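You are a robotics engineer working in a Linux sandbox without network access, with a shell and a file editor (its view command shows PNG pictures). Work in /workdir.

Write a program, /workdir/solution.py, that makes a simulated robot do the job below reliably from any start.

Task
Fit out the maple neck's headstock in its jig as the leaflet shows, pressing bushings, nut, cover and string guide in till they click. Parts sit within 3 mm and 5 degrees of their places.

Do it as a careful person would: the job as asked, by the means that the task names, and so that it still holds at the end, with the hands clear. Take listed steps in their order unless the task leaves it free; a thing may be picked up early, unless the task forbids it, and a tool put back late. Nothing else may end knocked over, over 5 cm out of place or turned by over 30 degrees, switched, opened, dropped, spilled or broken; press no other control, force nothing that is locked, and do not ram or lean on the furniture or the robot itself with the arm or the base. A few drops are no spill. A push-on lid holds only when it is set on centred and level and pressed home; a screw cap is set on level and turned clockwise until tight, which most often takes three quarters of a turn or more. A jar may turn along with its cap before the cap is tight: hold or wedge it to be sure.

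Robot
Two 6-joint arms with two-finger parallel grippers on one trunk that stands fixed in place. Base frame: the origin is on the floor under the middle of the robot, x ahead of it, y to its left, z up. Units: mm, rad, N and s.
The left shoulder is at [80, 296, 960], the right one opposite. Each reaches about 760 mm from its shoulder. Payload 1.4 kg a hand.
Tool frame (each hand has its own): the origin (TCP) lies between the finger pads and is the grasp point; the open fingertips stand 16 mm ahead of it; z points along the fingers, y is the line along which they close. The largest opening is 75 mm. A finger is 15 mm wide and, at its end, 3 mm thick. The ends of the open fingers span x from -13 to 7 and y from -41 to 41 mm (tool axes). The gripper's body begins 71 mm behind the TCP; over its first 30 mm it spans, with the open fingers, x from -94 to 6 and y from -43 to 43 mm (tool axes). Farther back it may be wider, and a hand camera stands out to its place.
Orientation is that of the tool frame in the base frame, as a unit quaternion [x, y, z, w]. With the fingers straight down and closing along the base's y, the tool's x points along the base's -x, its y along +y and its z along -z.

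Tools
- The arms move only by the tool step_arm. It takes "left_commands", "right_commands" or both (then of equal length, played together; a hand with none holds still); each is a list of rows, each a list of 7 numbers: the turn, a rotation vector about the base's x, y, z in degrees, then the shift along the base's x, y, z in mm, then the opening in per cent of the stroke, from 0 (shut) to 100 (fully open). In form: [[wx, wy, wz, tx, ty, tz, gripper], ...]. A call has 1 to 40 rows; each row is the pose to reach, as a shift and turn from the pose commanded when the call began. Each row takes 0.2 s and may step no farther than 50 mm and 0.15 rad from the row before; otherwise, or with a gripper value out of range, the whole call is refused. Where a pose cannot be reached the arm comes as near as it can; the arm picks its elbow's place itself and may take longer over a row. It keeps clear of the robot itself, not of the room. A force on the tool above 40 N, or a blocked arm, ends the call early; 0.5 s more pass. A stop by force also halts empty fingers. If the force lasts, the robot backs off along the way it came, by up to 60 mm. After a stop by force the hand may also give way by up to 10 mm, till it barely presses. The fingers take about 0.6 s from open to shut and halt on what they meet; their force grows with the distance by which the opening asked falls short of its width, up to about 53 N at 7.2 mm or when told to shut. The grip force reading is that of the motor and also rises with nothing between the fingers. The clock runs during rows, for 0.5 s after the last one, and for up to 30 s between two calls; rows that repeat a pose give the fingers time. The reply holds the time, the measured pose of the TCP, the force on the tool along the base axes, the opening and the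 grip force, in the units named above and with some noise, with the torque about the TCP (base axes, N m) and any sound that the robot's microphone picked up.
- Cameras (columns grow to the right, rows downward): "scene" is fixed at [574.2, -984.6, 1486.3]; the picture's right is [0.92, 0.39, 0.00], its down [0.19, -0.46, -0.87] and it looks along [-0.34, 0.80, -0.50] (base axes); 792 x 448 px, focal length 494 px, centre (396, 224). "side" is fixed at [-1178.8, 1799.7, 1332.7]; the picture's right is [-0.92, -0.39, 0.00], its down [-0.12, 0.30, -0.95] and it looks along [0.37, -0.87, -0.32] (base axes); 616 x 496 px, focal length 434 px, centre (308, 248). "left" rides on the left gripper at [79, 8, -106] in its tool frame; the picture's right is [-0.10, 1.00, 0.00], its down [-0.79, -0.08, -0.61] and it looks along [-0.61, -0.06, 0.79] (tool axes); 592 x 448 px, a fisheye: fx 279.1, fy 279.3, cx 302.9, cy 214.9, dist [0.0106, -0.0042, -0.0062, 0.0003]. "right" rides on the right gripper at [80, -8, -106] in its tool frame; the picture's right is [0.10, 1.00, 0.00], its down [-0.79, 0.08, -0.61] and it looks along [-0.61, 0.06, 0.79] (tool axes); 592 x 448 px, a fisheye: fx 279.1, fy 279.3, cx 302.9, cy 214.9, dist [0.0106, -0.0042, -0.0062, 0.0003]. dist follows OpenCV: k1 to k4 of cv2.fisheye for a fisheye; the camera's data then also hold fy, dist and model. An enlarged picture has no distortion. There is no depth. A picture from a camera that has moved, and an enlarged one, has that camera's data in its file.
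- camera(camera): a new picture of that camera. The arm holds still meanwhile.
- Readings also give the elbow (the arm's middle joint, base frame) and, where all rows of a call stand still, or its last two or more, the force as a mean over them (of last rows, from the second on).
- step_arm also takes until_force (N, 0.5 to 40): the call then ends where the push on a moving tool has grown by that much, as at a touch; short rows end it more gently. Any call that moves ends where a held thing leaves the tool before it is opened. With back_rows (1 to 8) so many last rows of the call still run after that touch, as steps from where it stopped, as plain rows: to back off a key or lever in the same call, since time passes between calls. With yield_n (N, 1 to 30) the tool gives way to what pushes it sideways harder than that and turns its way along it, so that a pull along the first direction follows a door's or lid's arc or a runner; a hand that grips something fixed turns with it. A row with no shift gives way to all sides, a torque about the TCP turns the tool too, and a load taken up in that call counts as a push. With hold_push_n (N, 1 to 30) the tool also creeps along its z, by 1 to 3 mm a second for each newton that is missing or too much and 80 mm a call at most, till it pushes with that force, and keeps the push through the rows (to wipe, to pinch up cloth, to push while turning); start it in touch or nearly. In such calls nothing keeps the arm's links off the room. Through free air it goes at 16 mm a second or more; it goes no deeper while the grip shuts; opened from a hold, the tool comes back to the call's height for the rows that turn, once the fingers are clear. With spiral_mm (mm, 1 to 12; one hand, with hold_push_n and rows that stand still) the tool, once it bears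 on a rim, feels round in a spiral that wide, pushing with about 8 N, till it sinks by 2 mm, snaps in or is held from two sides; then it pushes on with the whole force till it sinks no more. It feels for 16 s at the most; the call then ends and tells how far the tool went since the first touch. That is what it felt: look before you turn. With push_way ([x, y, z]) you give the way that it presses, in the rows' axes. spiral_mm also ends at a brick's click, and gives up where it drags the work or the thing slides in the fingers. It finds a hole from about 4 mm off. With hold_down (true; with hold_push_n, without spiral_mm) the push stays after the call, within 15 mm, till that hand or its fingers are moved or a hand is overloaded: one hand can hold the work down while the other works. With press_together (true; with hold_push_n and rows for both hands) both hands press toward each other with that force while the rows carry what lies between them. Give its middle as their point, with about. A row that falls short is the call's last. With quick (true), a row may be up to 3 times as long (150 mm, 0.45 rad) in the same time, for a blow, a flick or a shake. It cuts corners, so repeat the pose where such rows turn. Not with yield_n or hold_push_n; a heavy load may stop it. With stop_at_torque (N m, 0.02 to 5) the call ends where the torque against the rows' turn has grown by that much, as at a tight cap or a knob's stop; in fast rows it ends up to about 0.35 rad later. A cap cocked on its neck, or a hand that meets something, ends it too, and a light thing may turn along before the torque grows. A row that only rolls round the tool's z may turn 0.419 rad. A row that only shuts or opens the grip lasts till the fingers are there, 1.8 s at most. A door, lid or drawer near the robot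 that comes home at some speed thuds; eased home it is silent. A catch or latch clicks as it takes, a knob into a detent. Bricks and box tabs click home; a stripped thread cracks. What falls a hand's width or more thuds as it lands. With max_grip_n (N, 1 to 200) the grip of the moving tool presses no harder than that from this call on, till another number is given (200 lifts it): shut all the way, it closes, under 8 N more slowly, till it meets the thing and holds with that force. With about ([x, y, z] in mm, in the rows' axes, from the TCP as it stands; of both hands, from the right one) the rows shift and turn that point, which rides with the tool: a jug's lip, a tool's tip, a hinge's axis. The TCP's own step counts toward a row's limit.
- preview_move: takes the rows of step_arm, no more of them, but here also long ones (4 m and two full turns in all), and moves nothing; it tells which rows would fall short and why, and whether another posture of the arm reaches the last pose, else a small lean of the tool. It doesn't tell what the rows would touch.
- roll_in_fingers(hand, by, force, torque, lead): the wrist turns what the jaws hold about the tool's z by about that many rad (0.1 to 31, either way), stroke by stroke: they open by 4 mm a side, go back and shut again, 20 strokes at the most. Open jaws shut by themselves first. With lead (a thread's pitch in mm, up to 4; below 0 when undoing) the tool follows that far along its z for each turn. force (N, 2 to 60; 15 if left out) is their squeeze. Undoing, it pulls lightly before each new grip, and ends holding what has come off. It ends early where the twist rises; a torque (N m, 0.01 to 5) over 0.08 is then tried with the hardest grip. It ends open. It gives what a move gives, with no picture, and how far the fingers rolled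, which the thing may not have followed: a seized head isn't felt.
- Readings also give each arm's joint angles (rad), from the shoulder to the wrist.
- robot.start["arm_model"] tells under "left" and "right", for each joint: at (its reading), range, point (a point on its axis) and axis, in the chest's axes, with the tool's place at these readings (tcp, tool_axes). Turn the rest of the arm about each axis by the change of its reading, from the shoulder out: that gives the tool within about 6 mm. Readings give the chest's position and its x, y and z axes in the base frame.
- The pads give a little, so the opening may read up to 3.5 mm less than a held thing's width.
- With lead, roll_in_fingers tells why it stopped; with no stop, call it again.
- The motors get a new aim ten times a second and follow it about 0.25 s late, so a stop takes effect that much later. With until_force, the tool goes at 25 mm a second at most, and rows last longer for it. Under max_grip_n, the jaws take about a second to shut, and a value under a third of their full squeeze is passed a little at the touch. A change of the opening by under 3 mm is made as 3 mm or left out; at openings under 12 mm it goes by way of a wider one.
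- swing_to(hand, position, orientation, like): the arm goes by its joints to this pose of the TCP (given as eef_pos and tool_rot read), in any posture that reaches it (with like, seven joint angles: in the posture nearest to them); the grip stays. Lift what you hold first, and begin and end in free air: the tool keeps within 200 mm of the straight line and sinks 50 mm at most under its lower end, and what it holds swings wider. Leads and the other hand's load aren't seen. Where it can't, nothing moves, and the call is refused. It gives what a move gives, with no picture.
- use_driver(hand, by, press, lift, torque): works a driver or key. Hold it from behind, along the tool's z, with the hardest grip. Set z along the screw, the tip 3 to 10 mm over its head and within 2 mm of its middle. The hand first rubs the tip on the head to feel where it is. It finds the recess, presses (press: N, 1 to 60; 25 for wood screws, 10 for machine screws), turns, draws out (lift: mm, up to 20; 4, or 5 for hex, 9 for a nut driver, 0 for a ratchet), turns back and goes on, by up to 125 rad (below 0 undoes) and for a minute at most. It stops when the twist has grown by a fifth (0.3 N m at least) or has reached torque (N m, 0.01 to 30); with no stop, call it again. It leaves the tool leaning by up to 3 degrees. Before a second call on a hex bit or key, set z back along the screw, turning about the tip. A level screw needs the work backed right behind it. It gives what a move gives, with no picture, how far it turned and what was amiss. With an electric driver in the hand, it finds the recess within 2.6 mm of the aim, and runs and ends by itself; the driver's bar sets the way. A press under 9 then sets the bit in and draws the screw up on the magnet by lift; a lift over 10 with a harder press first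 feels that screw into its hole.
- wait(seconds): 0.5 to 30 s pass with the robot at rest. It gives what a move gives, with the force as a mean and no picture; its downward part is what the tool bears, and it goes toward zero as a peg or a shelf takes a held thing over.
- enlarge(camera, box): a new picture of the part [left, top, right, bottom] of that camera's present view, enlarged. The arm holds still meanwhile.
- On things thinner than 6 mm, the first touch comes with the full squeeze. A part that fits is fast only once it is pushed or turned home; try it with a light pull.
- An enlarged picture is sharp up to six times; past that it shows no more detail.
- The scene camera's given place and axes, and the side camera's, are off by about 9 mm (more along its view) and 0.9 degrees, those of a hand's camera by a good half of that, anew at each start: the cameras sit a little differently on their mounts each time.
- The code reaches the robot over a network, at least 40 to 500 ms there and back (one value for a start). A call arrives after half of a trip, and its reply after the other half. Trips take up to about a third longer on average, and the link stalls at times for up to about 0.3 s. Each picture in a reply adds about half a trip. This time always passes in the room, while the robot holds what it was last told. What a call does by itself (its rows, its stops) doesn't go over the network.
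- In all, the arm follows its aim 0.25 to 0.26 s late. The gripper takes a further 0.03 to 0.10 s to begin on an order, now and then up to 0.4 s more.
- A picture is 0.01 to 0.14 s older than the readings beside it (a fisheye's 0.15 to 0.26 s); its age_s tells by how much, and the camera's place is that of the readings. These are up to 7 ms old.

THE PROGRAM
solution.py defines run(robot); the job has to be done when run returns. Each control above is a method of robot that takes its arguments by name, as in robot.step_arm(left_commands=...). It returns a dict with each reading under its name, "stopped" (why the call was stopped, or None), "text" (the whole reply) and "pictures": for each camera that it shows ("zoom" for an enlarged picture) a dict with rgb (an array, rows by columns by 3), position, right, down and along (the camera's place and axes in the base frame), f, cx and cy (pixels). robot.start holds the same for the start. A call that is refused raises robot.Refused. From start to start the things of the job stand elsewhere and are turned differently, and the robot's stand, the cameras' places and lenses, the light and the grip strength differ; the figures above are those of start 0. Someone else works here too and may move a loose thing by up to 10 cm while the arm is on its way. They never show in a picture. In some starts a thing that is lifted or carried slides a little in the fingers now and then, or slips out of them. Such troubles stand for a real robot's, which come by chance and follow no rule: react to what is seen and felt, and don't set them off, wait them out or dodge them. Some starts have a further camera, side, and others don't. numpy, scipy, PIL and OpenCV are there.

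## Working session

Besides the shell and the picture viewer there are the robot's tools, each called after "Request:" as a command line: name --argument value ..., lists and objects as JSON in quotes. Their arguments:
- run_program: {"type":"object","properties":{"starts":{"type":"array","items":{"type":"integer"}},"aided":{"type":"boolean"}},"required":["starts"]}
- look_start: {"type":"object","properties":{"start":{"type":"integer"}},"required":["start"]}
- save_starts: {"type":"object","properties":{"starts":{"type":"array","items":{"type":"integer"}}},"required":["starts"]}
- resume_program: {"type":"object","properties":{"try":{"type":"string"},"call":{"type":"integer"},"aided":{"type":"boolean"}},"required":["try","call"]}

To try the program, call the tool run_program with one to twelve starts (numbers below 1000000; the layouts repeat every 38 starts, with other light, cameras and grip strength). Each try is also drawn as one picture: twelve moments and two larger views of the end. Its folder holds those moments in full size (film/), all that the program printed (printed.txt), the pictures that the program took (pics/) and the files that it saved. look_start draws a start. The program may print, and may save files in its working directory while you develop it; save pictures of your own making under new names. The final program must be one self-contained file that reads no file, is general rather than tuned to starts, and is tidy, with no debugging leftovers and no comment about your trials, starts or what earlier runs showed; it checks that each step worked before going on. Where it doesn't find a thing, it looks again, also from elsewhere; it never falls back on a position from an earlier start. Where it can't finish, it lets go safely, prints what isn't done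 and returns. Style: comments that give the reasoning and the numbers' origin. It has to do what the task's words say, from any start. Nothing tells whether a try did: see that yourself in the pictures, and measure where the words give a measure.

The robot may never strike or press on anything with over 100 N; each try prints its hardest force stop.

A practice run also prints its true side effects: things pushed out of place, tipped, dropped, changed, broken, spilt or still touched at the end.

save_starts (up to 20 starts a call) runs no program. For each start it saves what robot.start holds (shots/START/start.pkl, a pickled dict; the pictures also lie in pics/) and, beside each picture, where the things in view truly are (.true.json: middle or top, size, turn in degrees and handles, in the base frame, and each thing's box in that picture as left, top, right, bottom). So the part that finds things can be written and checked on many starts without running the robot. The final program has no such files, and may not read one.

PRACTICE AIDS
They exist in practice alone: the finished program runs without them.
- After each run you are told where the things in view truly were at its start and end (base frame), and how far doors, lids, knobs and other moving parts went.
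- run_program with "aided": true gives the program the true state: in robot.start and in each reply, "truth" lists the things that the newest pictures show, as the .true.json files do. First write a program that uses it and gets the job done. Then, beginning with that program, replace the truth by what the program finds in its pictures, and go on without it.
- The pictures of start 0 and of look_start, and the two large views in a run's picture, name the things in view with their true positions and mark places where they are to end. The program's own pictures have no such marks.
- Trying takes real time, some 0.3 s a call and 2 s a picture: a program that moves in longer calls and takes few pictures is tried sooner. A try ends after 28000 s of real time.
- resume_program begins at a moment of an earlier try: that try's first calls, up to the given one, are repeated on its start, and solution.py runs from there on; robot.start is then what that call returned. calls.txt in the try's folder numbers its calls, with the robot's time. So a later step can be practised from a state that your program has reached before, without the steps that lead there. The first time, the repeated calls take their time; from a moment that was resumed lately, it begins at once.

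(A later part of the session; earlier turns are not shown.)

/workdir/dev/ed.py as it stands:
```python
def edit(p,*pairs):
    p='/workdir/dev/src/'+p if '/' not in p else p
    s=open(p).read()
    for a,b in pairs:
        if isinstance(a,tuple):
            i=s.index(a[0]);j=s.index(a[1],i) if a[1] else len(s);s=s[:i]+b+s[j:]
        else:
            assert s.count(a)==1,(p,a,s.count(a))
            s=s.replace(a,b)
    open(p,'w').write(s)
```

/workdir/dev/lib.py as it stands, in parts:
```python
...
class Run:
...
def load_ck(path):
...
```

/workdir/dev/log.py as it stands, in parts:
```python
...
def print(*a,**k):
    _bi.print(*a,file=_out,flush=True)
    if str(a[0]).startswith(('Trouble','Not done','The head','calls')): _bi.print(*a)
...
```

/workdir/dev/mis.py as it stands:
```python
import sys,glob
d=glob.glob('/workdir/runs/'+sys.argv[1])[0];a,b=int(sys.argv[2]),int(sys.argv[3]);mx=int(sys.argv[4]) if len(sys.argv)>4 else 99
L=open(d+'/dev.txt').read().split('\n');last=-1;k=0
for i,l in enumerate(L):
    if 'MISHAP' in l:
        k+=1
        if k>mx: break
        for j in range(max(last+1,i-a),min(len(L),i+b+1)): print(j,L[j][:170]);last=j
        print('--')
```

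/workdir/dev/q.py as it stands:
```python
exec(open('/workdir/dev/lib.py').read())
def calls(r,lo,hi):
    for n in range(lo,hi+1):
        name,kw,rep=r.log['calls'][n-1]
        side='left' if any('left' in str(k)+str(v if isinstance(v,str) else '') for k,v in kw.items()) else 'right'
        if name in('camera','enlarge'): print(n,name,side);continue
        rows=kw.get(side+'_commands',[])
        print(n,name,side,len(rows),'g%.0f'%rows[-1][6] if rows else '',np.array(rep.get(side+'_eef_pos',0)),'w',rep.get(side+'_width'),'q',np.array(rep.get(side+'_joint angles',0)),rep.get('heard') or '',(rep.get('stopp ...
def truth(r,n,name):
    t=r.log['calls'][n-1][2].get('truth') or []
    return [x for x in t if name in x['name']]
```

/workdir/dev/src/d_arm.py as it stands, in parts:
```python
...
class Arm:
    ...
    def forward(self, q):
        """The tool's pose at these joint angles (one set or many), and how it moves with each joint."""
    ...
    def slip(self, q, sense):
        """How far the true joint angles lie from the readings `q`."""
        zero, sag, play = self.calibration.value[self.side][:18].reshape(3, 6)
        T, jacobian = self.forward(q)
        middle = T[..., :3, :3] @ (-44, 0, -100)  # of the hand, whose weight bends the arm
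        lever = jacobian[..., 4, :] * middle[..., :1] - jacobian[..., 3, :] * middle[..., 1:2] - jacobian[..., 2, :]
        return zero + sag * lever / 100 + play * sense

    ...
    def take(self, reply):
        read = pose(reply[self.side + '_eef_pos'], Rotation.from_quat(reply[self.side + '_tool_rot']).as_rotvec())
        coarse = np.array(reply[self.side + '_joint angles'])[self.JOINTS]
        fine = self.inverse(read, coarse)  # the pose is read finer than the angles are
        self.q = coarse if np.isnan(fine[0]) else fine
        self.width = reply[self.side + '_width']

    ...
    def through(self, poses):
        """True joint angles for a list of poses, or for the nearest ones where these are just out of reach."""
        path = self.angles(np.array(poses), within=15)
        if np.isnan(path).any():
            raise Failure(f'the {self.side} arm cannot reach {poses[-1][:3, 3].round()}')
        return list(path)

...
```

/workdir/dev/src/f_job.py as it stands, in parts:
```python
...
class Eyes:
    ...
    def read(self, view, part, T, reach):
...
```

```bash
cd /workdir; sed -n 1,60p dev/lib.py; cat > /tmp/a.py <<'E'
exec(open('/workdir/dev/q.py').read())
r=Run('runs/051_start94')
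job=load_ck('runs/051_start94/ck_1.pkl');a=job.right
for n in list(range(190,214)):
    name,kw,rep=r.log['calls'][n-1]
    if 'right_eef_pos' not in rep: continue
    q=np.array(rep['right_joint angles'])[a.JOINTS]
    a.take(rep)
    print(n,np.array(rep['right_eef_pos']),a.forward(q)[0][:3,3],q,a.q,'elbow',np.array(rep['right_elbow']),a.slip(a.q,0), rep['right_contact_force'])
E
python3 /tmp/a.py | cut -c1-260
```

```text
import sys,glob,pickle,os,json,time
from PIL import Image,ImageDraw
for _f in sorted(glob.glob('/workdir/dev/src/*.py')): exec(compile(open(_f).read(),_f,'exec'))
np.set_printoptions(precision=2,suppress=True,linewidth=170)
def overlay(view,items,text='',floor=-1e9,out=None):
    a=np.array(view.lens['rgb']);a=np.where(view.clear[...,None]>0,a,(a*0.6+[0,0,70]).astype('u1'))
    im=Image.fromarray(a.astype('u1'));d=ImageDraw.Draw(im)
    for k,(sh,T) in enumerate(items):
        for u in view.edges(sh,T,floor)[2]: d.rectangle([u[0],u[1],u[0]+1,u[1]+1],fill=['red','lime','cyan','magenta'][k%4])
    d.text((3,3),text,fill='red')
    return im
def sheet(ims,cols,out='v/a.png',scale=1):
    w=max(i.width for i in ims);h=max(i.height for i in ims);M=Image.new('RGB',(w*cols,h*((len(ims)+cols-1)//cols)))
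    for k,i in enumerate(ims): M.paste(i,(k%cols*w,k//cols*h))
    if scale!=1: M=M.resize((int(M.width*scale),int(M.height*scale)),Image.LANCZOS)
    M.save(out)
def sfm_views():
    st,V,X=pickle.load(open('/workdir/dev/sfm3.pkl','rb'));Q,t,s=pickle.load(open('/workdir/dev/align.pkl','rb'))
    for v in V:
        T=np.eye(4);T[:3,3]=s*Q@v['P']+t;T[:3,:3]=Q@v['Rt'];v['T']=T
    return st,V
def camT(c):
    T=np.eye(4);T[:3,:3]=Rotation.from_matrix(np.array([c['right'],c['down'],c['along']]).T).as_matrix();T[:3,3]=c['position'];return T
def show6(T): s=six_of(T);return np.r_[s[:3],np.degrees(s[3:])]
from scipy.optimize import least_squares
from scipy.spatial import cKDTree
def measure(build,p0,views,fixed=(),reaches=(1.5,1,.6,.4,.3),floor=-1e9,quiet=False,sig=None):
    """build(p) -> list of (shape,T) or per-view list via callable; refines parameters"""
    names=[k for k in p0 if k not in fixed];x=np.array([p0[k] for k in names],float);x00=x.copy()
    P=lambda x:type('P',(),{**p0,**dict(zip(names,x))})
    def contours(x):
        items=build(P(x));out=[]
        for i,v in enumerate(views):
            it=items(i) if callable(items) else items
            e=[(v.edges(sh,T,floor),T) for sh,T in it]
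            out.append((np.vstack([a[2] for a,T in e]),np.vstack([a[3] for a,T in e]),np.vstack([a[1] for a,T in e]),np.concatenate([v.lens['f']/carry(inv(v.T)@T,a[0])[:,2] for a,T in e])))
        return out
    for rg in reaches:
        M=[]
        for v,(px,n,tone,sc) in zip(views,contours(x)):
            if len(px)<3: M.append(None);continue
            d,s=find_edges(v,px,n,tone,np.maximum(rg*sc,2));ok=s>0.06
            M.append((px[ok]+d[ok,None]*n[ok],px[ok],n[ok],sc[ok]))
        def res(x):
            r=[]
            for m,(px,n,tone,sc) in zip(M,contours(x)):
                if m is None or not len(m[0]): continue
                j=cKDTree(np.c_[px,n*8]).query(np.c_[m[1],m[2]*8])[1]
                nn=unit(n[j]+m[2]);r.append(((m[0]-px[j])*nn).sum(1)/m[3]*np.minimum(1,m[3]/5))
            return np.concatenate(r)
        r0=res(x);J=np.array([np.clip((res(x+0.05*e)-res(x-0.05*e))/0.1,-30,30) for e in np.eye(len(x))]).T;dx=np.zeros(len(x))
        for _ in range(10):
            w=1/(1+((r0+J@dx)/(rg/3))**2)**2;H=J.T@(J*w[:,None])+0.05*np.eye(len(x));dx=-np.linalg.solve(H,J.T@(r0*w)+0.05*(x-x00))
        x=x+dx
    sd=np.sqrt(np.diag(np.linalg.inv(H)))*0.15
    if not quiet: print(len(r0),'pts med %.3f'%np.median(np.abs(r0+J@dx)),' '.join('%s=%.2f%s'%(k,v,'(%.1f)'%s if s>0.1 else '') for k,v,s in zip(names,x,sd)))
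    return P(x)
def crop(view,items,P,mm,out=440,floor=-1e9,text=''):
    u=view.project(np.array(P,float));h=mm*view.lens['f']/norm(view.T[:3,3]-P)
    im=Image.fromarray(view.lens['rgb']).transform((out,out),Image.EXTENT,(u[0]-h+.5,u[1]-h+.5,u[0]+h+.5,u[1]+h+.5),Image.BICUBIC);d=ImageDraw.Draw(im)
191 [ 553.3 -301.6  805.1] [ 553.22 -301.12  805.34] [-0.02  1.12  0.8   1.14  1.67  0.59] [-0.02  1.12  0.8   1.14  1.67  0.59] elbow [ 316.8 -305.  1076.1] [ 0.04  0.01  0.   -0.07  0.03  0.01] [-2.6, -0.6, -2.8]
192 [ 553.8 -301.3  803.5] [ 553.74 -301.14  803.73] [-0.02  1.11  0.81  1.13  1.68  0.59] [-0.02  1.12  0.81  1.13  1.68  0.59] elbow [ 317.1 -303.9 1075.9] [ 0.04  0.01  0.   -0.07  0.03  0.01] [3.7, 0.1, 4.9]
193 [ 550.8 -297.4  801.4] [ 550.83 -297.63  801.57] [-0.01  1.1   0.85  1.1   1.67  0.59] [-0.01  1.1   0.85  1.1   1.66  0.59] elbow [ 315.2 -303.  1080. ] [ 0.04  0.01  0.   -0.07  0.03  0.01] [7.9, -0.9, 0.3]
194 [ 521.  -301.8  774. ] [ 521.09 -301.45  774.13] [-0.05  1.46  0.28  1.55  1.58  0.56] [-0.05  1.48  0.24  1.57  1.58  0.56] elbow [ 342.1 -314.9  988. ] [ 0.04  0.01  0.   -0.07  0.03  0.01] [2.4, -0.2, -0.8]
195 [ 557.  -304.9  810.5] [ 556.72 -305.18  810.13] [-0.06  1.37  0.28  1.46  1.58  0.56] [-0.06  1.37  0.28  1.46  1.57  0.57] elbow [ 338.1 -314.9 1011.9] [ 0.04  0.01  0.   -0.07  0.03  0.01] [-4.9, 0.5, 3.4]
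196 [ 554.3 -304.1  808.9] [ 554.5  -304.15  809.24] [-0.06  1.38  0.26  1.48  1.57  0.57] [-0.06  1.39  0.25  1.49  1.57  0.57] elbow [ 339.1 -316.1 1008.9] [ 0.04  0.01  0.   -0.07  0.03  0.01] [-0.5, 0.3, 1.4]
197 [ 537.7 -301.9  790.3] [ 537.56 -302.21  790.33] [-0.05  1.4   0.33  1.49  1.58  0.57] [-0.05  1.39  0.34  1.48  1.58  0.57] elbow [ 340.  -313.9 1005. ] [ 0.04  0.01  0.   -0.07  0.03  0.01] [7.0, -1.4, -3.0]
199 [ 550.3 -305.1  820.1] [ 550.72 -305.31  820.6 ] [-0.1   1.17  0.66  1.26  1.46  0.55] [-0.1   1.17  0.66  1.27  1.46  0.55] elbow [ 322.1 -324.9 1062.9] [ 0.04  0.01  0.   -0.07  0.03  0.01] [-14.3, 2.0, 3.2]
200 [ 559.  -303.5  811.1] [ 558.6  -303.91  811.2 ] [-0.09  1.2   0.63  1.24  1.46  0.55] [-0.09  1.2   0.63  1.24  1.46  0.55] elbow [ 325.2 -324.  1055.1] [ 0.04  0.01  0.   -0.07  0.03  0.01] [2.5, -1.3, 2.6]
201 [ 556.2 -303.8  809.7] [ 555.76 -303.69  809.49] [-0.09  1.18  0.69  1.21  1.47  0.56] [-0.09  1.17  0.69  1.21  1.47  0.55] elbow [ 322.1 -324.  1062. ] [ 0.04  0.01  0.   -0.07  0.03  0.01] [-1.7, 0.1, 0.6]
202 [ 553.9 -303.8  806.5] [ 553.76 -304.36  806.58] [-0.09  1.18  0.69  1.22  1.46  0.55] [-0.09  1.19  0.68  1.22  1.46  0.55] elbow [ 323.  -324.2 1059.9] [ 0.04  0.01  0.   -0.07  0.03  0.01] [-3.8, -0.3, 0.1]
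203 [ 556.4 -304.   810.2] [ 556.2  -304.23  810.2 ] [-0.09  1.17  0.7   1.2   1.46  0.56] [-0.09  1.17  0.7   1.2   1.46  0.56] elbow [ 322.  -324.1 1064. ] [ 0.04  0.01  0.   -0.07  0.03  0.01] [0.5, -0.9, 2.2]
204 [ 554.6 -303.7  807.7] [ 554.88 -303.68  807.45] [-0.09  1.17  0.7   1.2   1.47  0.55] [-0.09  1.17  0.71  1.2   1.46  0.55] elbow [ 322.  -323.9 1062.9] [ 0.04  0.01  0.   -0.07  0.03  0.01] [-2.9, -0.3, 1.4]
205 [ 553.6 -303.7  805.3] [ 553.29 -303.87  805.45] [-0.09  1.17  0.72  1.19  1.47  0.55] [-0.09  1.17  0.71  1.2   1.47  0.55] elbow [ 322.  -323.1 1062.9] [ 0.04  0.01  0.   -0.07  0.03  0.01] [11.2, -1.9, 5.1]
206 [ 552.5 -309.9  805.4] [ 552.51 -310.48  804.87] [-0.1   1.16  0.74  1.18  1.46  0.55] [-0.1   1.16  0.74  1.18  1.46  0.55] elbow [ 319.9 -326.9 1066.1] [ 0.04  0.01  0.   -0.07  0.03  0.01] [7.3, 1.8, -0.1]
207 [ 545.  -306.6  798.5] [ 545.11 -306.83  798.66] [-0.06  1.4   0.29  1.49  1.59  0.58] [-0.06  1.4   0.27  1.5   1.59  0.58] elbow [ 340.1 -316.1 1006.1] [ 0.04  0.01  0.   -0.07  0.03  0.01] [-4.7, -1.0, 3.9]
208 [ 568.9 -302.8  824.4] [ 568.84 -302.75  824.29] [-0.05  1.36  0.25  1.45  1.57  0.58] [-0.05  1.32  0.32  1.42  1.57  0.58] elbow [ 338.  -314.2 1015.9] [ 0.04  0.01  0.   -0.07  0.03  0.01] [-1.5, -0.1, 6.7]
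209 [ 602.4 -303.8  875.4] [ 602.59 -303.67  875.39] [-0.05  1.37  0.01  1.47  1.57  0.58] [-0.05  1.37  0.01  1.47  1.57  0.58] elbow [ 338.  -314.1 1012. ] [ 0.04  0.01  0.   -0.06  0.03  0.01] [7.3, -0.4, 15.4]
210 [ 617.1 -303.8  902.5] [ 616.71 -303.84  902.23] [-0.05  1.28  0.1   1.39  1.56  0.59] [-0.05  1.28  0.1   1.39  1.56  0.59] elbow [ 333.1 -314.9 1034.1] [ 0.04  0.01  0.   -0.06  0.03  0.01] [12.2, -2.5, 22.0]
211 [ 612.  -303.4  886.8] [ 611.9  -303.52  886.7 ] [-0.06  1.28  0.17  1.36  1.55  0.59] [-0.06  1.27  0.19  1.35  1.55  0.59] elbow [ 331.9 -315.  1037.1] [ 0.04  0.01  0.   -0.06  0.03  0.01] [17.3, -3.3, 27.9]
212 [ 568.7 -300.1  832.8] [ 568.43 -300.59  832.52] [-0.06  1.29  0.36  1.4   1.55  0.59] [-0.05  1.3   0.34  1.41  1.55  0.59] elbow [ 332.9 -315.2 1034. ] [ 0.04  0.01  0.   -0.07  0.03  0.01] [-29.1, 1.1, -7.9]
213 [ 555.2 -298.2  813.5] [ 554.98 -298.44  813.15] [-0.05  1.38  0.27  1.49  1.55  0.59] [-0.05  1.38  0.27  1.49  1.55  0.59] elbow [ 338.9 -314.9 1010.9] [ 0.04  0.01  0.   -0.07  0.03  0.01] [3.4, -0.8, -6.4]
```

```bash
cd /workdir; cat > /tmp/a.py <<'E'
import pickle,glob,numpy as np,collections
exec(open('/workdir/dev/lib.py').read())
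for d in sorted(glob.glob('runs/051*')+glob.glob('runs/050*')):
    if '050_start47' in d: continue
    L=pickle.load(open(d+'/log.pkl','rb'));m=collections.defaultdict(lambda:9)
    for n in L['notes']:
        if n['kind']=='run':
            who=[w for w in n['who'] if w not in('run','run_arms')][:2];k=n['side'][0]+':'+'/'.join(who)
            m[k]=min(m[k],n['q'][2])
    print(d[5:],' '.join('%s %.2f'%(k,v) for k,v in sorted(m.items(),key=lambda x:x[1])[:4] if v<0.55))
E
python3 /tmp/a.py | cut -c1-260
```

```text
050_start10 
050_start38 
050_start4 
050_start40 
050_start41 
050_start44 
050_start46 
050_start49 r:push/thread 0.19 r:push/enter 0.28 r:move/insert 0.29 r:travel/go 0.29
050_start51 r:push/press 0.32
050_start55 
050_start8 
051_start47 
051_start76 
051_start77 
051_start79 
051_start81 
051_start82 
051_start83 
051_start85 
051_start87 
051_start88 
051_start92 
051_start94 r:move/insert 0.10 r:move/put_away 0.23 r:push/enter 0.24 r:travel/go 0.34
```

```bash
cd /workdir; python3 dev/mis.py runs/050_start49 70 2 1 | cut -c1-170 | head -40; python3 dev/mis.py runs/051_start47 14 8 1 | cut -c1-170;  python3 dev/mis.py runs/051_start85 12 8 1 | cut -c1-170
```

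```text
Traceback (most recent call last):
  File "/workdir/dev/mis.py", line 2, in <module>
    d=glob.glob('/workdir/runs/'+sys.argv[1])[0];a,b=int(sys.argv[2]),int(sys.argv[3]);mx=int(sys.argv[4]) if len(sys.argv)>4 else 99
      ~~~~~~~~~~~~~~~~~~~~~~~~~~~~~~~~~~~~~~~^^^
IndexError: list index out of range
Traceback (most recent call last):
  File "/workdir/dev/mis.py", line 2, in <module>
    d=glob.glob('/workdir/runs/'+sys.argv[1])[0];a,b=int(sys.argv[2]),int(sys.argv[3]);mx=int(sys.argv[4]) if len(sys.argv)>4 else 99
      ~~~~~~~~~~~~~~~~~~~~~~~~~~~~~~~~~~~~~~~^^^
IndexError: list index out of range
Traceback (most recent call last):
  File "/workdir/dev/mis.py", line 2, in <module>
    d=glob.glob('/workdir/runs/'+sys.argv[1])[0];a,b=int(sys.argv[2]),int(sys.argv[3]);mx=int(sys.argv[4]) if len(sys.argv)>4 else 99
      ~~~~~~~~~~~~~~~~~~~~~~~~~~~~~~~~~~~~~~~^^^
IndexError: list index out of range
```

```bash
cd /workdir; python3 dev/mis.py 050_start49 70 2 1 | cut -c1-170 | head -34; python3 dev/mis.py 051_start47 8 8 1 | cut -c1-170;  python3 dev/mis.py 051_start85 12 8 1 | cut -c1-170; python3 dev/mis.py 051_start92 8 5 1 | cut -c1-170; python3 dev/mis.py 051_start83 8 5 1 | cut -c1-170
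```

```text
251    thread [ 2.49 -1.09 11.19 -0.07 -0.24 -0.1 ]
252    thread [ 1.84 -2.25 10.71 -0.22 -0.21 -0.1 ]
253    thread [ 4.47 -2.44 10.86 -0.21 -0.43 -0.54]
254    thread [ 1.53 -1.59 10.68 -0.15 -0.17 -0.33]
255    thread [ 2.22 -2.41 10.13 -0.22 -0.38 -0.37]
256    held [0.49 0.17 0.48 3.48 7.79 0.02] 0.40 121
257    base [ 0.51 -0.69 -0.56 -0.1   0.23  0.12] 1.00 59
258    post [-0.67 -0.13 -0.01] 0.97 117
259    land 4 [0.2  0.87 0.81] [-0.34 -0.48 -0.  ]
260    land   [-0.12  1.13  1.19] [-10.38  -5.99  -0.14]
261    touch  [ 0.77  0.63 -2.22] [-10.34  -6.27  -0.19]
262    slide  [ 1.92 -1.12 -1.79] [-10.73  -6.35   0.13]
263    right  [ 0.69 -0.51 -1.45] [-0.32 -0.27  0.13]
264    sink   [ 0.74 -0.62 -2.09] [0.07 0.41 0.16]
265    held [ 0.43  0.61  0.74  2.74 -5.66 -0.01] 0.42 110
266    SLID [ 0.03  1.4   0.71 22.15  9.43  0.26] 0.78 103
267    base [ 0.26 -0.59 -0.   -0.05  0.38  0.  ] 1.00 66
268    post [-0.76 -0.32 -0.01] 0.97 116
269    land 1 [ 0.1  -0.56  1.13] [0. 0. 0.]
270    land   [-2.37  0.05  0.87] [ -0.25 -11.82   0.2 ]
271    touch  [-2.02  0.67 -1.1 ] [ -0.11 -12.1    0.21]
272    slide  [-0.89  0.93 -1.03] [ -0.12 -12.07   0.42]
273    right  [6.56 3.75 5.93] [ 2.83 -1.09 -0.31]
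274    sink   [  1.37   1.92 -16.36] [ 1.26 -0.1   0.33]
275    thread [ 9.42 20.34 27.14  5.77 -3.06  0.24]
276    thread [ 0.    7.51  5.19  2.1  -0.56  0.2 ]
277    thread [ -4.39  -4.56 -10.35  -1.15   0.62   0.27]
278    thread [ 2.23 11.7   8.27  3.09 -1.06  0.33]
279    held [ -0.93   0.24   1.07 -11.44   0.59   0.05] 0.76 93
280    base [ 0.61 -1.22 -0.11 -0.19  0.25 -0.09] 0.99 94
281    post [0. 0. 0.] 0.00 0
282    land 5 [-0.37  0.4  -0.46] [0.   0.32 1.03]
283    land   [-0.42 -1.31  2.46] [10.5  -5.98  0.07]
284    touch  [-0.42 -0.87 -1.11] [10.49 -6.13 -0.08]
216    post [0.41 0.24 0.02] 0.95 115
217    land 5 [-0.33 -0.11 -1.24] [-0.34 -0.07  1.47]
218    land   [1.78 0.34 3.24] [ 0.14 12.37  0.02]
219    touch  [ 1.03 -2.26 -4.33] [-0.43 12.56 -0.11]
220    slide  [-2.   -1.63 -3.78] [-0.28 12.31 -0.09]
221    right  [-8.62 -5.22 -5.71] [-1.05  1.2   0.87]
222    sink   [ -8.03 -10.56 -15.94] [-2.86  1.39  0.71]
223    held [ 0.37  0.56  1.06  0.09 -1.06 -0.  ] 0.40 126
224 MISHAP the bushing has turned in the fingers
225    held [ 0.39  0.18  0.49 -7.45  6.31 -0.08] 0.36 132
226 scan right [ 360.33 -234.37  740.  ] 10
227    see bushing [ 361.17 -233.33  739.99    0.01   -0.04   -0.  ] 0.91 167
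228 move bushing [ 361.17 -233.33  739.99    0.01   -0.04   -0.  ] cost 0.33 right [ 500.67 -251.53  778.26    0.22    0.09  -44.  ] True tilt 5 lean 0
229    see bushing [ 361.45 -233.89  739.98   -0.02   -0.02   -0.  ] 0.99 155
230    land 2 [-1.49  0.12 -0.09] [ 0.47 -0.94  1.02]
231    grip [ 1.23  0.84 -0.01] 13.3
232    held [ 0.19  0.01 -0.06 -0.1   0.88 -0.  ] 0.88 107
--
229    #325 heard: snap
230    press 25 [ 0.57  0.75 -5.61] True tilt 0
231    line [-1.48 -0.05  0.3  -0.1   0.21 -0.24] 0.99 128
232    seated bushing [ 0.02 -0.13 -0.09  0.25  1.08  0.  ] 0.92 61
233 move bushing [358.05 307.8  751.8    0.01   0.01   0.71] cost 1.30 left [259.81 -10.2  739.33   0.     0.   -60.  ] False tilt 5 lean 0
234    see bushing [357.95 308.63 751.81   0.02   0.11   0.7 ] 0.98 156
235    land 5 [-0.72 -1.21  0.2 ] [ 0.28  0.85 -0.07]
236    grip [ 0.71 -1.2  -0.25] 13.2
237    held [ 0.08 -0.02 -0.22 -0.23  1.66 -0.  ] 0.93 105
238 move bushing [259.23  -8.7  739.33   0.     0.   -60.  ] cost 0.10 right [ 500.22 -290.19  777.84    0.08    0.23 -119.04] True tilt 5 lean 0
239    see bushing [261.38  -2.31 739.33  -0.     0.   -60.  ] 0.00 154
240    see bushing [258.63 -18.54 739.33  -0.     0.   -60.  ] 0.00 176
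241 MISHAP the bushing is no longer where it was
242 scan right [259.23  -8.7  740.  ] 10
243    hint [259.23  -8.7  746.  ] [([278.0, 10.0, 746.0], 180, 0.0), ([278.0, -5.0, 744.0], 0, 0.0)]
244    hint [294.23  -8.7  746.  ] [([284.0, 7.0, 746.0], 180, 0.0), ([303.0, -27.0, 747.0], 89, 0.0)]
245    hint [276.73  21.61 746.  ] [([293.0, 38.0, 746.0], 180, 0.12), ([289.0, 37.0, 744.0], 0, 0.0)]
246    hint [241.73  21.61 746.  ] [([237.0, 20.0, 746.0], 180, 0.0), ([228.0, 21.0, 744.0], 0, 0.0)]
247    hint [224.23  -8.7  746.  ] [([239.0, -23.0, 746.0], 180, 0.0), ([204.0, -28.0, 746.0], 75, 0.17)]
248    hint [241.73 -39.01 746.  ] [([240.0, -22.0, 746.0], 180, 0.0), ([236.0, -26.0, 744.0], 0, 0.0)]
249    hint [276.73 -39.01 746.  ] [([285.0, -35.0, 746.0], 180, 0.0), ([286.0, -44.0, 744.0], 0, 0.0)]
--
279 move bushing [413.73 234.74 751.77   0.02   0.04   1.49] cost 1.32 left [304.79 -27.13 739.29  -0.    -0.   -90.  ] False tilt 5 lean 0
280    see bushing [413.86 236.08 751.77  -0.03   0.13   1.49] 0.97 154
281    land 2 [-0.76 -0.9   0.41] [-0.96 -0.31  0.31]
282    grip [ 1.08 -0.38 -0.5 ] 13.1
283    held [-0.11 -0.01 -0.17 -0.98  1.2  -0.  ] 0.93 106
284 move bushing [302.92 -26.45 739.29  -0.    -0.   -90.  ] cost 0.08 right [ 506.12 -253.69  778.46    0.07    0.21 -148.11] True tilt 5 lean 0
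285    see bushing [296.8  -19.5  739.29   0.    -0.   -90.  ] 0.00 155
286    see bushing [304.65 -35.74 739.29  -0.     0.   -90.  ] 0.00 176
287 MISHAP the bushing is no longer where it was
288 scan right [302.92 -26.45 740.  ] 10
289    hint [302.92 -26.45 746.  ] [([294.0, -38.0, 746.0], 180, 0.0), ([323.0, -7.0, 744.0], 0, 0.0)]
290    hint [337.92 -26.45 746.  ] [([327.0, -8.0, 746.0], 180, 0.0), ([340.0, -8.0, 744.0], 0, 0.0)]
291    hint [320.42   3.86 746.  ] [([336.0, -1.0, 746.0], 180, 0.11), ([336.0, -1.0, 744.0], 0, 0.08)]
292    hint [285.42   3.86 746.  ] [([280.0, 15.0, 746.0], 180, 0.0), ([286.0, 12.0, 746.0], 69, 0.0)]
--
213 move bushing [478.15 241.45 751.68  -0.02   0.06   0.71] cost 1.62 left [365.74  -7.3  739.49   0.     0.   -30.  ] False tilt 5 lean 0
214    see bushing [477.83 241.58 751.68   0.02   0.12   0.71] 0.97 157
215    land 3 [-1.01  0.45  0.96] [-0.27 -0.74 -1.69]
216    grip [ 1.01  0.18 -1.05] 12.9
217    held [ 0.11 -0.05  0.31  0.81  2.92 -0.  ] 0.91 105
218 move bushing [364.41  -8.92 739.49   0.     0.   -30.  ] cost 0.42 right [ 604.49 -249.68  778.54    0.18    0.04  -74.19] True tilt 20 lean 0
219    see bushing [360.59   0.69 739.49   0.    -0.   -30.  ] 0.00 154
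220    see bushing [364.35 -16.29 739.49   0.    -0.   -30.  ] 0.00 176
221 MISHAP the bushing is no longer where it was
222 scan right [364.41  -8.92 740.  ] 10
223    hint [364.41  -8.92 746.  ] [([382.0, -15.0, 746.0], 180, 0.0), ([352.0, -17.0, 744.0], 0, 0.0)]
224    hint [399.41  -8.92 746.  ] [([404.0, -23.0, 746.0], 180, 0.0), ([417.0, -23.0, 744.0], 0, 0.0)]
225    hint [381.91  21.39 746.  ] [([397.0, 42.0, 746.0], 180, 0.09), ([394.0, 41.0, 744.0], 0, 0.0)]
226    hint [346.91  21.39 746.  ] [([342.0, 38.0, 746.0], 180, 0.0), ([340.0, 36.0, 746.0], 70, 0.0)]
--
```

```bash
cd /workdir; cat > /tmp/e.py <<'E'
exec(open('/workdir/dev/ed.py').read())
edit('d_arm.py',
('''        if np.isnan(path).any():
''','''        if np.isnan(path).any() or path[-1, 2] < 0.4:  # with the elbow straighter, the readings are centimetres off
'''))
E
python3 /tmp/e.py; for s in 83 79; do echo == $s; awk '/^move string guide/{p=1} p' runs/051_start$s/dev.txt | grep -v "hint\|   land [0-9]" | cut -c1-130 | head -120; done
```

```text
== 83
move string guide [479.91  75.27 743.68   0.02   0.03   0.7 ] cost 0.50 right [ 583.23 -230.98  777.36    0.17   -0.01  -44.19] Tr
   see string guide [479.38  75.16 743.68   0.02   0.03   0.7 ] 0.88 174
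   grip [-0.46  0.58  0.31] 10.3
   held [ 1.94  2.1   0.55  0.49 -0.44 -0.  ] 1.00 115
   base [-0.54  0.64 -0.35 -0.1   0.15  0.04] 0.95 63
   land   [1.65 0.35 3.7 ] [  0.28 -15.45  -0.27]
   touch  [-0.97 -3.26 -1.36] [ -0.13 -15.16  -0.41]
   slide  [-2.68 -2.35 -1.46] [ -0.55 -14.77   0.25]
   right  [-3.59 -1.92 -1.38] [-0.7   0.67  0.02]
   sink   [-2.2  -2.86 -1.67] [-0.69  0.56  0.24]
   held [ 0.86  0.97 -1.31 -0.54  0.23  0.  ] 1.00 119
   base [-0.44  1.16 -0.37  0.04  0.18 -0.02] 1.00 55
   land   [ 1.23 -1.76  2.3 ] [-13.21  -7.46   0.08]
   touch  [-0.89 -2.94 -2.44] [-13.32  -7.29  -0.04]
   slide  [-2.06 -0.12 -2.4 ] [-13.06  -7.55  -0.17]
   right  [-3.5   0.98 -1.75] [-0.29  0.4   0.42]
   sink   [-2.72 -0.34 -2.58] [-0.31  0.35  0.32]
   held [ 0.45  0.52 -1.54 -0.18  0.16  0.  ] 1.00 119
   base [-0.29  1.21 -0.43 -0.05  0.16  0.08] 1.00 56
   land   [-0.52  1.18  3.45] [12.54  7.61 -0.18]
   touch  [-2.36 -1.33 -2.1 ] [12.05  7.9  -0.45]
   slide  [-0.81 -2.59 -1.8 ] [12.39  7.49 -0.03]
   right  [ 1.24 -6.51 -2.8 ] [-0.95 -0.05 -0.17]
   sink   [-0.39 -4.66 -2.62] [-0.95  0.27 -0.26]
   held [ 0.17  0.23 -1.32 -0.12  0.05  0.  ] 1.00 118
   base [-0.2   0.93 -0.59 -0.03  0.2   0.14] 1.00 57
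   land   [1.07 2.04 1.91] [12.95 -7.53 -0.33]
   touch  [ 1.02  0.55 -1.19] [12.72 -7.4  -0.46]
   slide  [ 0.84 -0.54 -1.62] [12.62 -7.85 -0.02]
   right  [-1.31 -3.24 -2.72] [-0.93  0.53  0.24]
   sink   [-1.29 -3.11 -2.83] [-0.91  0.45 -0.12]
   held [ 0.13  0.13 -1.43 -0.08  0.13  0.  ] 1.00 119
   base [-0.21  0.87 -0.42 -0.15  0.19  0.17] 1.00 56
   land   [-1.81 -0.38  1.08] [-0.17 15.06 -0.09]
   touch  [-1.81 -2.62 -3.4 ] [-0.52 15.02 -0.39]
   slide  [ 5.15 -2.47 -3.03] [-0.29 14.18 -0.05]
   right  [ 5.55 -2.55 -2.07] [-0.05 -0.73 -0.72]
   sink   [ 4.69 -2.89 -3.17] [-0.34 -0.49 -0.64]
   held [ 0.02  0.03 -1.43 -0.03  0.01  0.  ] 0.99 119
   base [-0.22  1.02 -0.22 -0.11  0.16  0.11] 1.00 55
   land   [1.67 0.47 3.26] [  0.   -15.03  -0.02]
   touch  [ 0.42 -1.12 -2.2 ] [ -0.52 -14.89  -0.11]
   slide  [-2.53  0.16 -2.45] [ -0.18 -14.38   0.02]
   right  [-6.48 -0.52 -2.81] [-0.32  1.06  0.38]
   sink   [-5.79 -1.46 -3.53] [-0.51  0.94  0.47]
   line [ 0.06  1.03 -0.24 -0.04  0.06 -0.03] 1.00 61
   see string guide [ 581.79 -226.7   779.38    0.11    0.09  -44.19] 0.83 180
   line [ 0.24  1.02 -0.56 -0.06  0.13 -0.04] 1.00 48
   see string guide [ 580.38 -223.77  779.38    0.08    0.05  -44.19] 0.79 180
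   line [ 0.36  0.19 -0.15 -0.03  0.03 -0.09] 0.88 41
   see string guide [ 580.83 -229.22  779.38    0.23    0.1   -44.19] 0.85 179
MISHAP the string guide does not stand in its hole
   see string guide [ 581.51 -225.88  779.38    0.12    0.07  -44.19] 0.84 179
move string guide [ 581.51 -225.88  779.38    0.12    0.07  -44.19] cost 0.59 right [ 583.23 -230.98  777.36    0.18    0.01  -59.
   see string guide [ 583.05 -225.91  779.41    0.07    0.16  -44.19] 0.88 192
   grip [0.74 0.39 1.12] 10.3
   held [-0.62 -0.14  1.73 -0.41  0.29 -0.  ] 0.99 124
   base [-0.1   0.68 -0.26 -0.21  0.15  0.02] 0.98 59
   land   [-1.7   1.56  1.05] [12.7   7.57 -0.11]
   touch  [-2.22 -0.68 -3.25] [12.12  7.73 -0.51]
   slide  [ 0.42 -4.85 -3.42] [12.08  7.57 -0.11]
   right  [ 1.69 -8.27 -3.75] [-1.99 -0.24 -0.44]
   sink   [ 1.05 -8.12 -4.16] [-1.99 -0.06 -0.17]
   held [-0.43 -0.5   0.39  0.13 -0.21  0.  ] 0.99 121
   base [-0.3   0.98 -0.58 -0.07  0.15 -0.02] 0.97 60
   land   [-2.79 -0.04  1.84] [-0.44 15.26 -0.14]
   touch  [-2.69 -0.68 -3.65] [-0.74 15.01 -0.47]
   slide  [ 3.28 -1.78 -3.28] [-0.31 14.37 -0.43]
   right  [ 5.47 -2.56 -2.76] [-0.36 -0.39 -0.83]
   sink   [ 4.61 -2.25 -2.36] [-0.29 -0.45 -0.38]
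   held [-0.32 -0.31 -0.7  -0.09 -0.41 -0.  ] 0.97 123
   base [-0.18  0.64 -0.38 -0.11  0.2   0.08] 1.00 56
   land   [1.09 2.09 3.08] [13.32 -7.63 -0.32]
   touch  [ 0.07  0.33 -2.15] [12.91 -7.57 -0.48]
   slide  [-0.28 -0.18 -2.17] [12.7  -7.47  0.13]
   right  [-1.7  -3.59 -3.22] [-0.84  0.52 -0.32]
   sink   [-1.42 -3.65 -3.44] [-0.81  0.62  0.19]
   line [ 0.37  0.17 -0.13 -0.08  0.04 -0.04] 0.98 56
   see string guide [ 581.85 -230.13  779.38    0.14    0.11  -59.19] 0.85 179
   line [ 0.57  0.2  -0.15 -0.05  0.04  0.11] 1.00 57
   press 9 [ -8.18   1.24 -13.67] False tilt 15
   line [ 0.56  0.14 -0.1  -0.05  0.03  0.04] 1.00 54
   see string guide [ 585.84 -233.19  779.36    0.17    0.02  -59.19] 0.29 182
   line [ 0.7   0.04 -0.14 -0.09  0.03  0.06] 0.95 40
   see string guide [ 586.45 -237.34  779.36    0.16    0.01  -59.19] 0.25 178
   line [ 0.33  0.31 -0.27 -0.05  0.05 -0.05] 0.90 41
   see string guide [ 591.05 -227.53  779.36    0.17    0.03  -59.19] 0.24 181
MISHAP the string guide does not stand in its hole
   see string guide [ 586.2  -233.28  779.36    0.17    0.02  -59.19] 0.23 180
   see string guide [ 587.39 -231.67  779.78  -10.67    6.5   -44.01] 0.40 193
scan right [ 583.23 -230.98  740.  ] 10
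   inspect string guide [ 592.79 -223.18  786.89   30.58   66.71  -36.87] [ 592.22 -222.94  786.88   32.72   68.94  -33.84] lean 7
move string guide [ 592.79 -223.18  786.89   30.58   66.71  -36.87] cost 11.11 right [ 408.32 -184.61  744.82  -10.96   86.58   16
   see string guide [ 591.57 -222.44  786.85   31.79   68.63  -34.84] 0.96 117
   grip [ 1.26  0.02 -0.01] 10.3
   held [-0.93  0.1   1.02 -1.72  0.15  0.  ] 0.98 59
scan right [ 420.62 -180.38  740.  ] 10
   inspect string guide [ 403.63 -184.89  742.06  -10.64   73.5    14.47] [ 403.94 -185.65  741.91  -10.54   72.36   14.78] lean 7
move string guide [ 403.63 -184.89  742.06  -10.64   73.5    14.47] cost 0.97 right [ 583.23 -230.98  777.36    0.12   -0.13   45.
   see string guide [ 402.37 -186.    742.37  -10.77   76.31   15.46] 0.76 191
   grip [ 0.98  0.95 -0.17] 10.4
   held [ 0.05  0.19  0.66 -4.57 -3.6   0.  ] 0.98 55
   base [-0.15 -0.03  0.74  0.14 -0.24 -0.02] 0.41 34
   land   [-1.07  1.39  2.48] [13.18  7.79 -0.35]
   touch  [-1.59  2.23 -0.82] [13.33  8.16 -0.71]
   slide  [ 3.09 -5.71 -0.3 ] [11.24  6.98 -0.11]
   right  [-0.   -8.1  -0.33] [-1.85 -0.03 -0.89]
   sink   [-0.3  -7.17 -1.55] [-1.46  0.07 -0.99]
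   held [ 0.41 -0.03 -0.31  1.11  0.14  0.  ] 1.00 55
   base [-0.38 -0.   -0.33 -0.13  0.    0.06] 0.98 41
   land   [-0.4  -1.58  1.38] [-12.88   7.73  -0.04]
   touch  [ 0.86 -3.   -0.47] [-13.05   7.96  -0.07]
   slide  [ 1.8   2.7  -0.58] [-12.57   7.17   0.16]
   right  [ 2.21  6.82 -0.2 ] [ 1.24 -0.37  1.04]
   sink   [ 1.64  5.53 -1.48] [ 0.88 -0.32  0.94]
   held [ 0.39  0.03 -0.32  0.44 -0.01  0.  ] 0.97 74
   base [-0.7   0.62 -0.19 -0.1  -0.02  0.05] 1.00 40
   land   [-1.31 -0.61  3.61] [ 0.07 14.95 -0.11]
   touch  [-3.17 -0.66 -1.13] [ 0.37 15.63 -0.31]
   slide  [ 1.78  0.63 -0.97] [-0.03 14.66 -0.  ]
== 79
move string guide [513.77  74.59 743.75   0.01   0.04   0.47] cost 0.79 right [ 614.98 -231.22  777.34    0.13   -0.06  -44.73] Tr
   see string guide [513.22  74.68 743.75   0.01   0.03   0.47] 0.88 174
   grip [ 0.53 -0.14  0.48] 10.3
   held [ 1.12  1.28 -0.49 -0.3   0.52 -0.  ] 0.86 119
   base [-0.77  0.29 -0.69 -0.14  0.24  0.21] 0.95 60
   land   [2.58 0.28 3.89] [  0.61 -15.39  -0.44]
   touch  [ 2.76 -1.56 -1.07] [  0.16 -15.74  -0.77]
   slide  [ 0.26 -0.46 -1.65] [ -0.25 -15.26  -0.06]
   right  [-0.92  0.31 -1.46] [-0.06 -0.23 -0.25]
   sink   [ 1.06 -0.75 -1.94] [ 0.09 -0.22 -0.14]
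   held [ 0.59  0.74 -1.18 -0.11 -0.16 -0.  ] 0.91 121
   base [-0.69  0.08 -0.71 -0.2   0.23  0.28] 0.98 54
   land   [ 1.28 -1.77  3.35] [-13.03  -7.58  -0.38]
   touch  [ 0.11 -2.6  -1.78] [-13.14  -7.7   -0.57]
   slide  [-1.34 -0.84 -1.79] [-13.36  -7.39   0.25]
   right  [-2.5   0.22 -0.78] [-0.15 -0.18  0.17]
   sink   [-0.61 -2.27 -2.81] [-0.3   0.01 -0.3 ]
   held [ 0.23  0.37 -1.36 -0.13 -0.2  -0.  ] 0.93 117
   base [-0.48  0.14 -0.41 -0.07  0.11  0.27] 1.00 55
   land   [-1.31  0.36  1.79] [12.47  7.59 -0.23]
   touch  [-2.53 -1.   -1.84] [12.34  7.67 -0.47]
   slide  [-1.61 -2.14 -2.64] [12.6   7.94  0.02]
   right  [-0.08 -3.11 -2.89] [-0.15  0.1  -0.1 ]
   sink   [-2.08 -1.49 -3.  ] [-0.17  0.07 -0.08]
   held [ 0.62  0.7  -1.88  0.05  0.1  -0.  ] 0.97 117
   base [-0.15  0.19 -0.67 -0.15  0.24  0.31] 0.97 59
   land   [1.1  1.55 3.15] [13.21 -7.73 -0.27]
   touch  [ 0.39  0.98 -1.6 ] [13.07 -7.67 -0.53]
   slide  [ 0.03  0.52 -2.11] [12.89 -7.7  -0.01]
   right  [-0.33  0.23 -3.05] [ 0.01 -0.05  0.05]
   sink   [ 0.22  0.28 -3.33] [-0.22 -0.46 -0.1 ]
   line [ 0.52  0.44 -0.37 -0.1   0.11  0.29] 1.00 55
   see string guide [ 615.49 -230.84  779.37    0.11    0.03  -44.73] 0.90 193
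   line [ 1.02  0.23 -0.17 -0.14  0.06  0.29] 0.96 54
   line [ 1.14 -0.    0.07 -0.1   0.    0.28] 1.00 54
   see string guide [ 620.7  -235.61  779.34    0.14   -0.06  -44.73] 0.04 194
   line [ 1.21  0.   -0.3  -0.08  0.07  0.24] 0.97 40
   see string guide [ 618.19 -226.7   779.34    0.13   -0.07  -44.73] 0.00 130
   line [ 1.28  0.36 -0.13 -0.08  0.05  0.26] 0.95 55
   see string guide [ 620.25 -227.78  779.64    8.93    4.29  -44.62] 0.09 194
MISHAP the string guide does not stand in its hole
   see string guide [ 607.64 -223.91  779.34    0.13   -0.06  -44.73] 0.05 192
scan right [ 614.98 -231.22  740.  ] 10
   inspect string guide [ 610.63 -231.46  786.9   106.31    0.67 -144.47] [ 610.65 -230.45  786.9   106.37   -0.22 -144.97] lean 7
move string guide [ 610.63 -231.46  786.9   106.31    0.67 -144.47] cost 13.61 right [ 433.18 -215.08  743.61  -93.     39.19  105
   see string guide [ 609.81 -231.13  786.89  105.2    -1.02 -144.  ] 0.94 202
   grip [-0.13 -0.52 -0.01] 2.7
   held [ 0.5  -0.14  0.41  1.9  -0.92 -0.  ] 0.18 94
   SLID [ 4.19 -0.37  0.24 -0.13  3.13 -0.  ] 0.95 133
scan right [ 430.33 -211.13  740.  ] 10
   inspect string guide [ 431.1  -212.37  744.47  -94.01   43.67  102.35] [ 432.4  -211.29  741.42  -82.9    33.67  111.4 ] lean 8
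move string guide [ 431.1  -212.37  744.47  -94.01   43.67  102.35] cost 1.08 right [ 614.98 -231.22  777.34    0.14   -0.05  -59.
   see string guide [ 430.98 -209.64  744.6   -95.11   43.49  102.13] 0.66 259
   grip [ 0.68 -1.36 -0.7 ] 10.3
   held [ 0.52  0.18 -1.63 -2.26  4.72  0.  ] 0.75 126
   SLID [  1.11   0.19  -2.84  -0.94 -13.29  -0.  ] 0.93 120
   base [ 0.33  0.6  -0.86 -0.2   0.11  0.08] 1.00 71
   land   [ 2.44 -0.2   2.2 ] [ -0.09 -15.09  -0.07]
   touch  [ 2.36 -0.11 -2.5 ] [ -0.  -15.4  -0. ]
   slide  [ 0.61  0.39 -3.19] [  0.13 -15.12  -0.44]
   right  [-1.18  1.   -7.54] [ 0.09 -0.03  0.1 ]
   sink   [ 1.53  0.01 -6.31] [ 0.44  0.26 -0.16]
   line [ 0.09  0.14 -0.13 -0.13  0.04  0.18] 0.96 54
   see string guide [ 613.58 -231.14  779.33    0.15   -0.11  -59.73] 0.86 193
   line [-0.08  0.12 -0.12 -0.07  0.03  0.14] 1.00 53
   press 9 [-3.5  -1.08 -3.91] False tilt 25
   #941 heard: snap
   press 14 [-3.78 -1.32 -6.66] True tilt 25
   line [-0.09  0.21 -0.2  -0.04  0.05  0.16] 1.00 54
   seated string guide [ 0.02 -0.43 -0.13 -0.    0.07  0.  ] 0.90 174
   line [ 0.81  0.11 -0.01 -0.09  0.02  0.14] 1.00 80
   line [ 0.07  0.38 -0.05  0.02  0.13  0.31] 0.99 78
   seated string guide [ 0.12  0.17 -0.79 -0.25 -0.19  0.  ] 0.88 346
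== checkpoint 7 call 949
The headstock is fitted out.
calls 950 pics 205 real 1091 s cpu 116 s
```

```bash
cd /workdir; sed -n 60,120p dev/lib.py; cat > /tmp/a.py <<'E'
exec(open('/workdir/dev/q.py').read())
r=Run('runs/051_start83')
for n in range(len(r.log['calls']),0,-1):
    t=r.log['calls'][n-1][2].get('truth')
    if t and any('guide' in x['name'] for x in t): 
        print(n,[x for x in t if 'guide' in x['name'] or 'neck' in x['name']]);break
E
python3 /tmp/a.py | cut -c1-900; grep -n "GUIDE\b" -A6 dev/src/b_shapes.py | head -30
```

```text
    im=Image.fromarray(view.lens['rgb']).transform((out,out),Image.EXTENT,(u[0]-h+.5,u[1]-h+.5,u[0]+h+.5,u[1]+h+.5),Image.BICUBIC);d=ImageDraw.Draw(im)
    for k,(sh,T) in enumerate(items):
        for q in (view.edges(sh,T,floor)[2]-u+h)*out/2/h: d.rectangle([q[0]-.5,q[1]-.5,q[0]+.5,q[1]+.5],fill=['red','lime','cyan','magenta'][k%4])
    d.text((2,2),text,fill='red');return im
class Run:
    def __init__(s,n):
        s.dir=n if os.path.isdir(str(n)) else sorted(glob.glob('/workdir/runs/%03d_*'%int(n)))[0]
        s.log=pickle.load(open(s.dir+'/log.pkl','rb'))
        fs=[f for f in sorted(glob.glob(s.dir+'/pics/*.png'),key=lambda f:int(os.path.basename(f).split('_')[0])) if not os.path.basename(f).startswith('000_')]
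        s.info={v['n']:v for v in s.log['views']};s.files={}
        k=max(0,len(fs)-len(s.log['views']))
        for v in s.log['views']:
            if k<len(fs): s.files[v['n']]=fs[k];k+=1
    def view(s,n,hide=None):
        v=s.info[n];w=View(dict(v['lens'],rgb=np.array(Image.open(s.files[n]).convert('RGB'))),v['T']);w.tool=v['tool'];w.width=v['width'];w.n=n;w.side=v['side'];w.state=v['state']
        if hide is not None: hide_fingers(w,hide)
        return w
    def fits(s,lo=0,hi=1e9): return [f for f in s.log['notes'] if f['kind']=='fit' and lo<=f['views'][-1]<=hi]
    def show(s,lo,hi,cols=4,scale=.75,hide=1.5,out='v/a.png'):
        ims=[]
        for n in s.info:
            if lo<=n<=hi:
                fs=[f for f in s.fits(n,n) if f['shape']!='?']
                best={}
                for f in fs: best[f['shape'],tuple((f['T'][:2,3]/15).round())]=f
                ims.append(overlay(s.view(n,hide),[(globals()[f['shape']],f['T']) for f in best.values()],'%d '%n+' '.join('%s %.2f/%d'%(f['shape'],f['support'],f['count']) for f in best.values())))
        sheet(ims,cols,out,scale)
def load_ck(path):
    G=globals()
    class U(pickle.Unpickler):
        def persistent_load(s,n): return None if n=='robot' else G[n]
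        def find_class(s,m,n):
            if m in('<run_path>','solution','__main__'):
                o=G[n.split('.')[0]]
                for a in n.split('.')[1:]: o=getattr(o,a)
                return o
            return super().find_class(m,n)
    return U(open(path,'rb')).load()
1045 [{'name': 'fretted maple neck', 'centre': [575.0, 3.0, 784.0], 'size': [646.0, 72.0, 27.0], 'yaw': -90.0, 'tilt': 0, 'foot_top_z': [770.0, 797.0]}, {'name': 'silver string guide', 'centre': [575.0, -233.0, 786.0], 'size': [12.0, 12.0, 19.0], 'yaw': 29.0, 'tilt': 0, 'foot_top_z': [777.0, 796.0]}]
160:GUIDE = Shape(colour_all(ANY, lathe((6, 13.5), (6, 17.5), (4.5, 19)), lathe((3.5, 8), (3.5, 14)), lathe((2, 0), (2, 8.5))),
161-              [mark(ring(0, 0, 19, 4.5), ANY, 0.4)], step=0.4)
162-
163-# Gripper, in the tool's frame. A finger's sections: z, from and to in x, from and to beyond the opening.
164-FINGER = [(14.3, -7.4, 5.85, 0, 2.8), (-12.4, -28.2, 5.7, 0.45, 7.6), (-46.7, -51.1, 5.9, 2.5, 21.6), (-72, -80, 6, 2.5, 33)]
165-PALM = Shape([Solid(block((-94, -48, -130), (8, 48, -58)))])
166-
```

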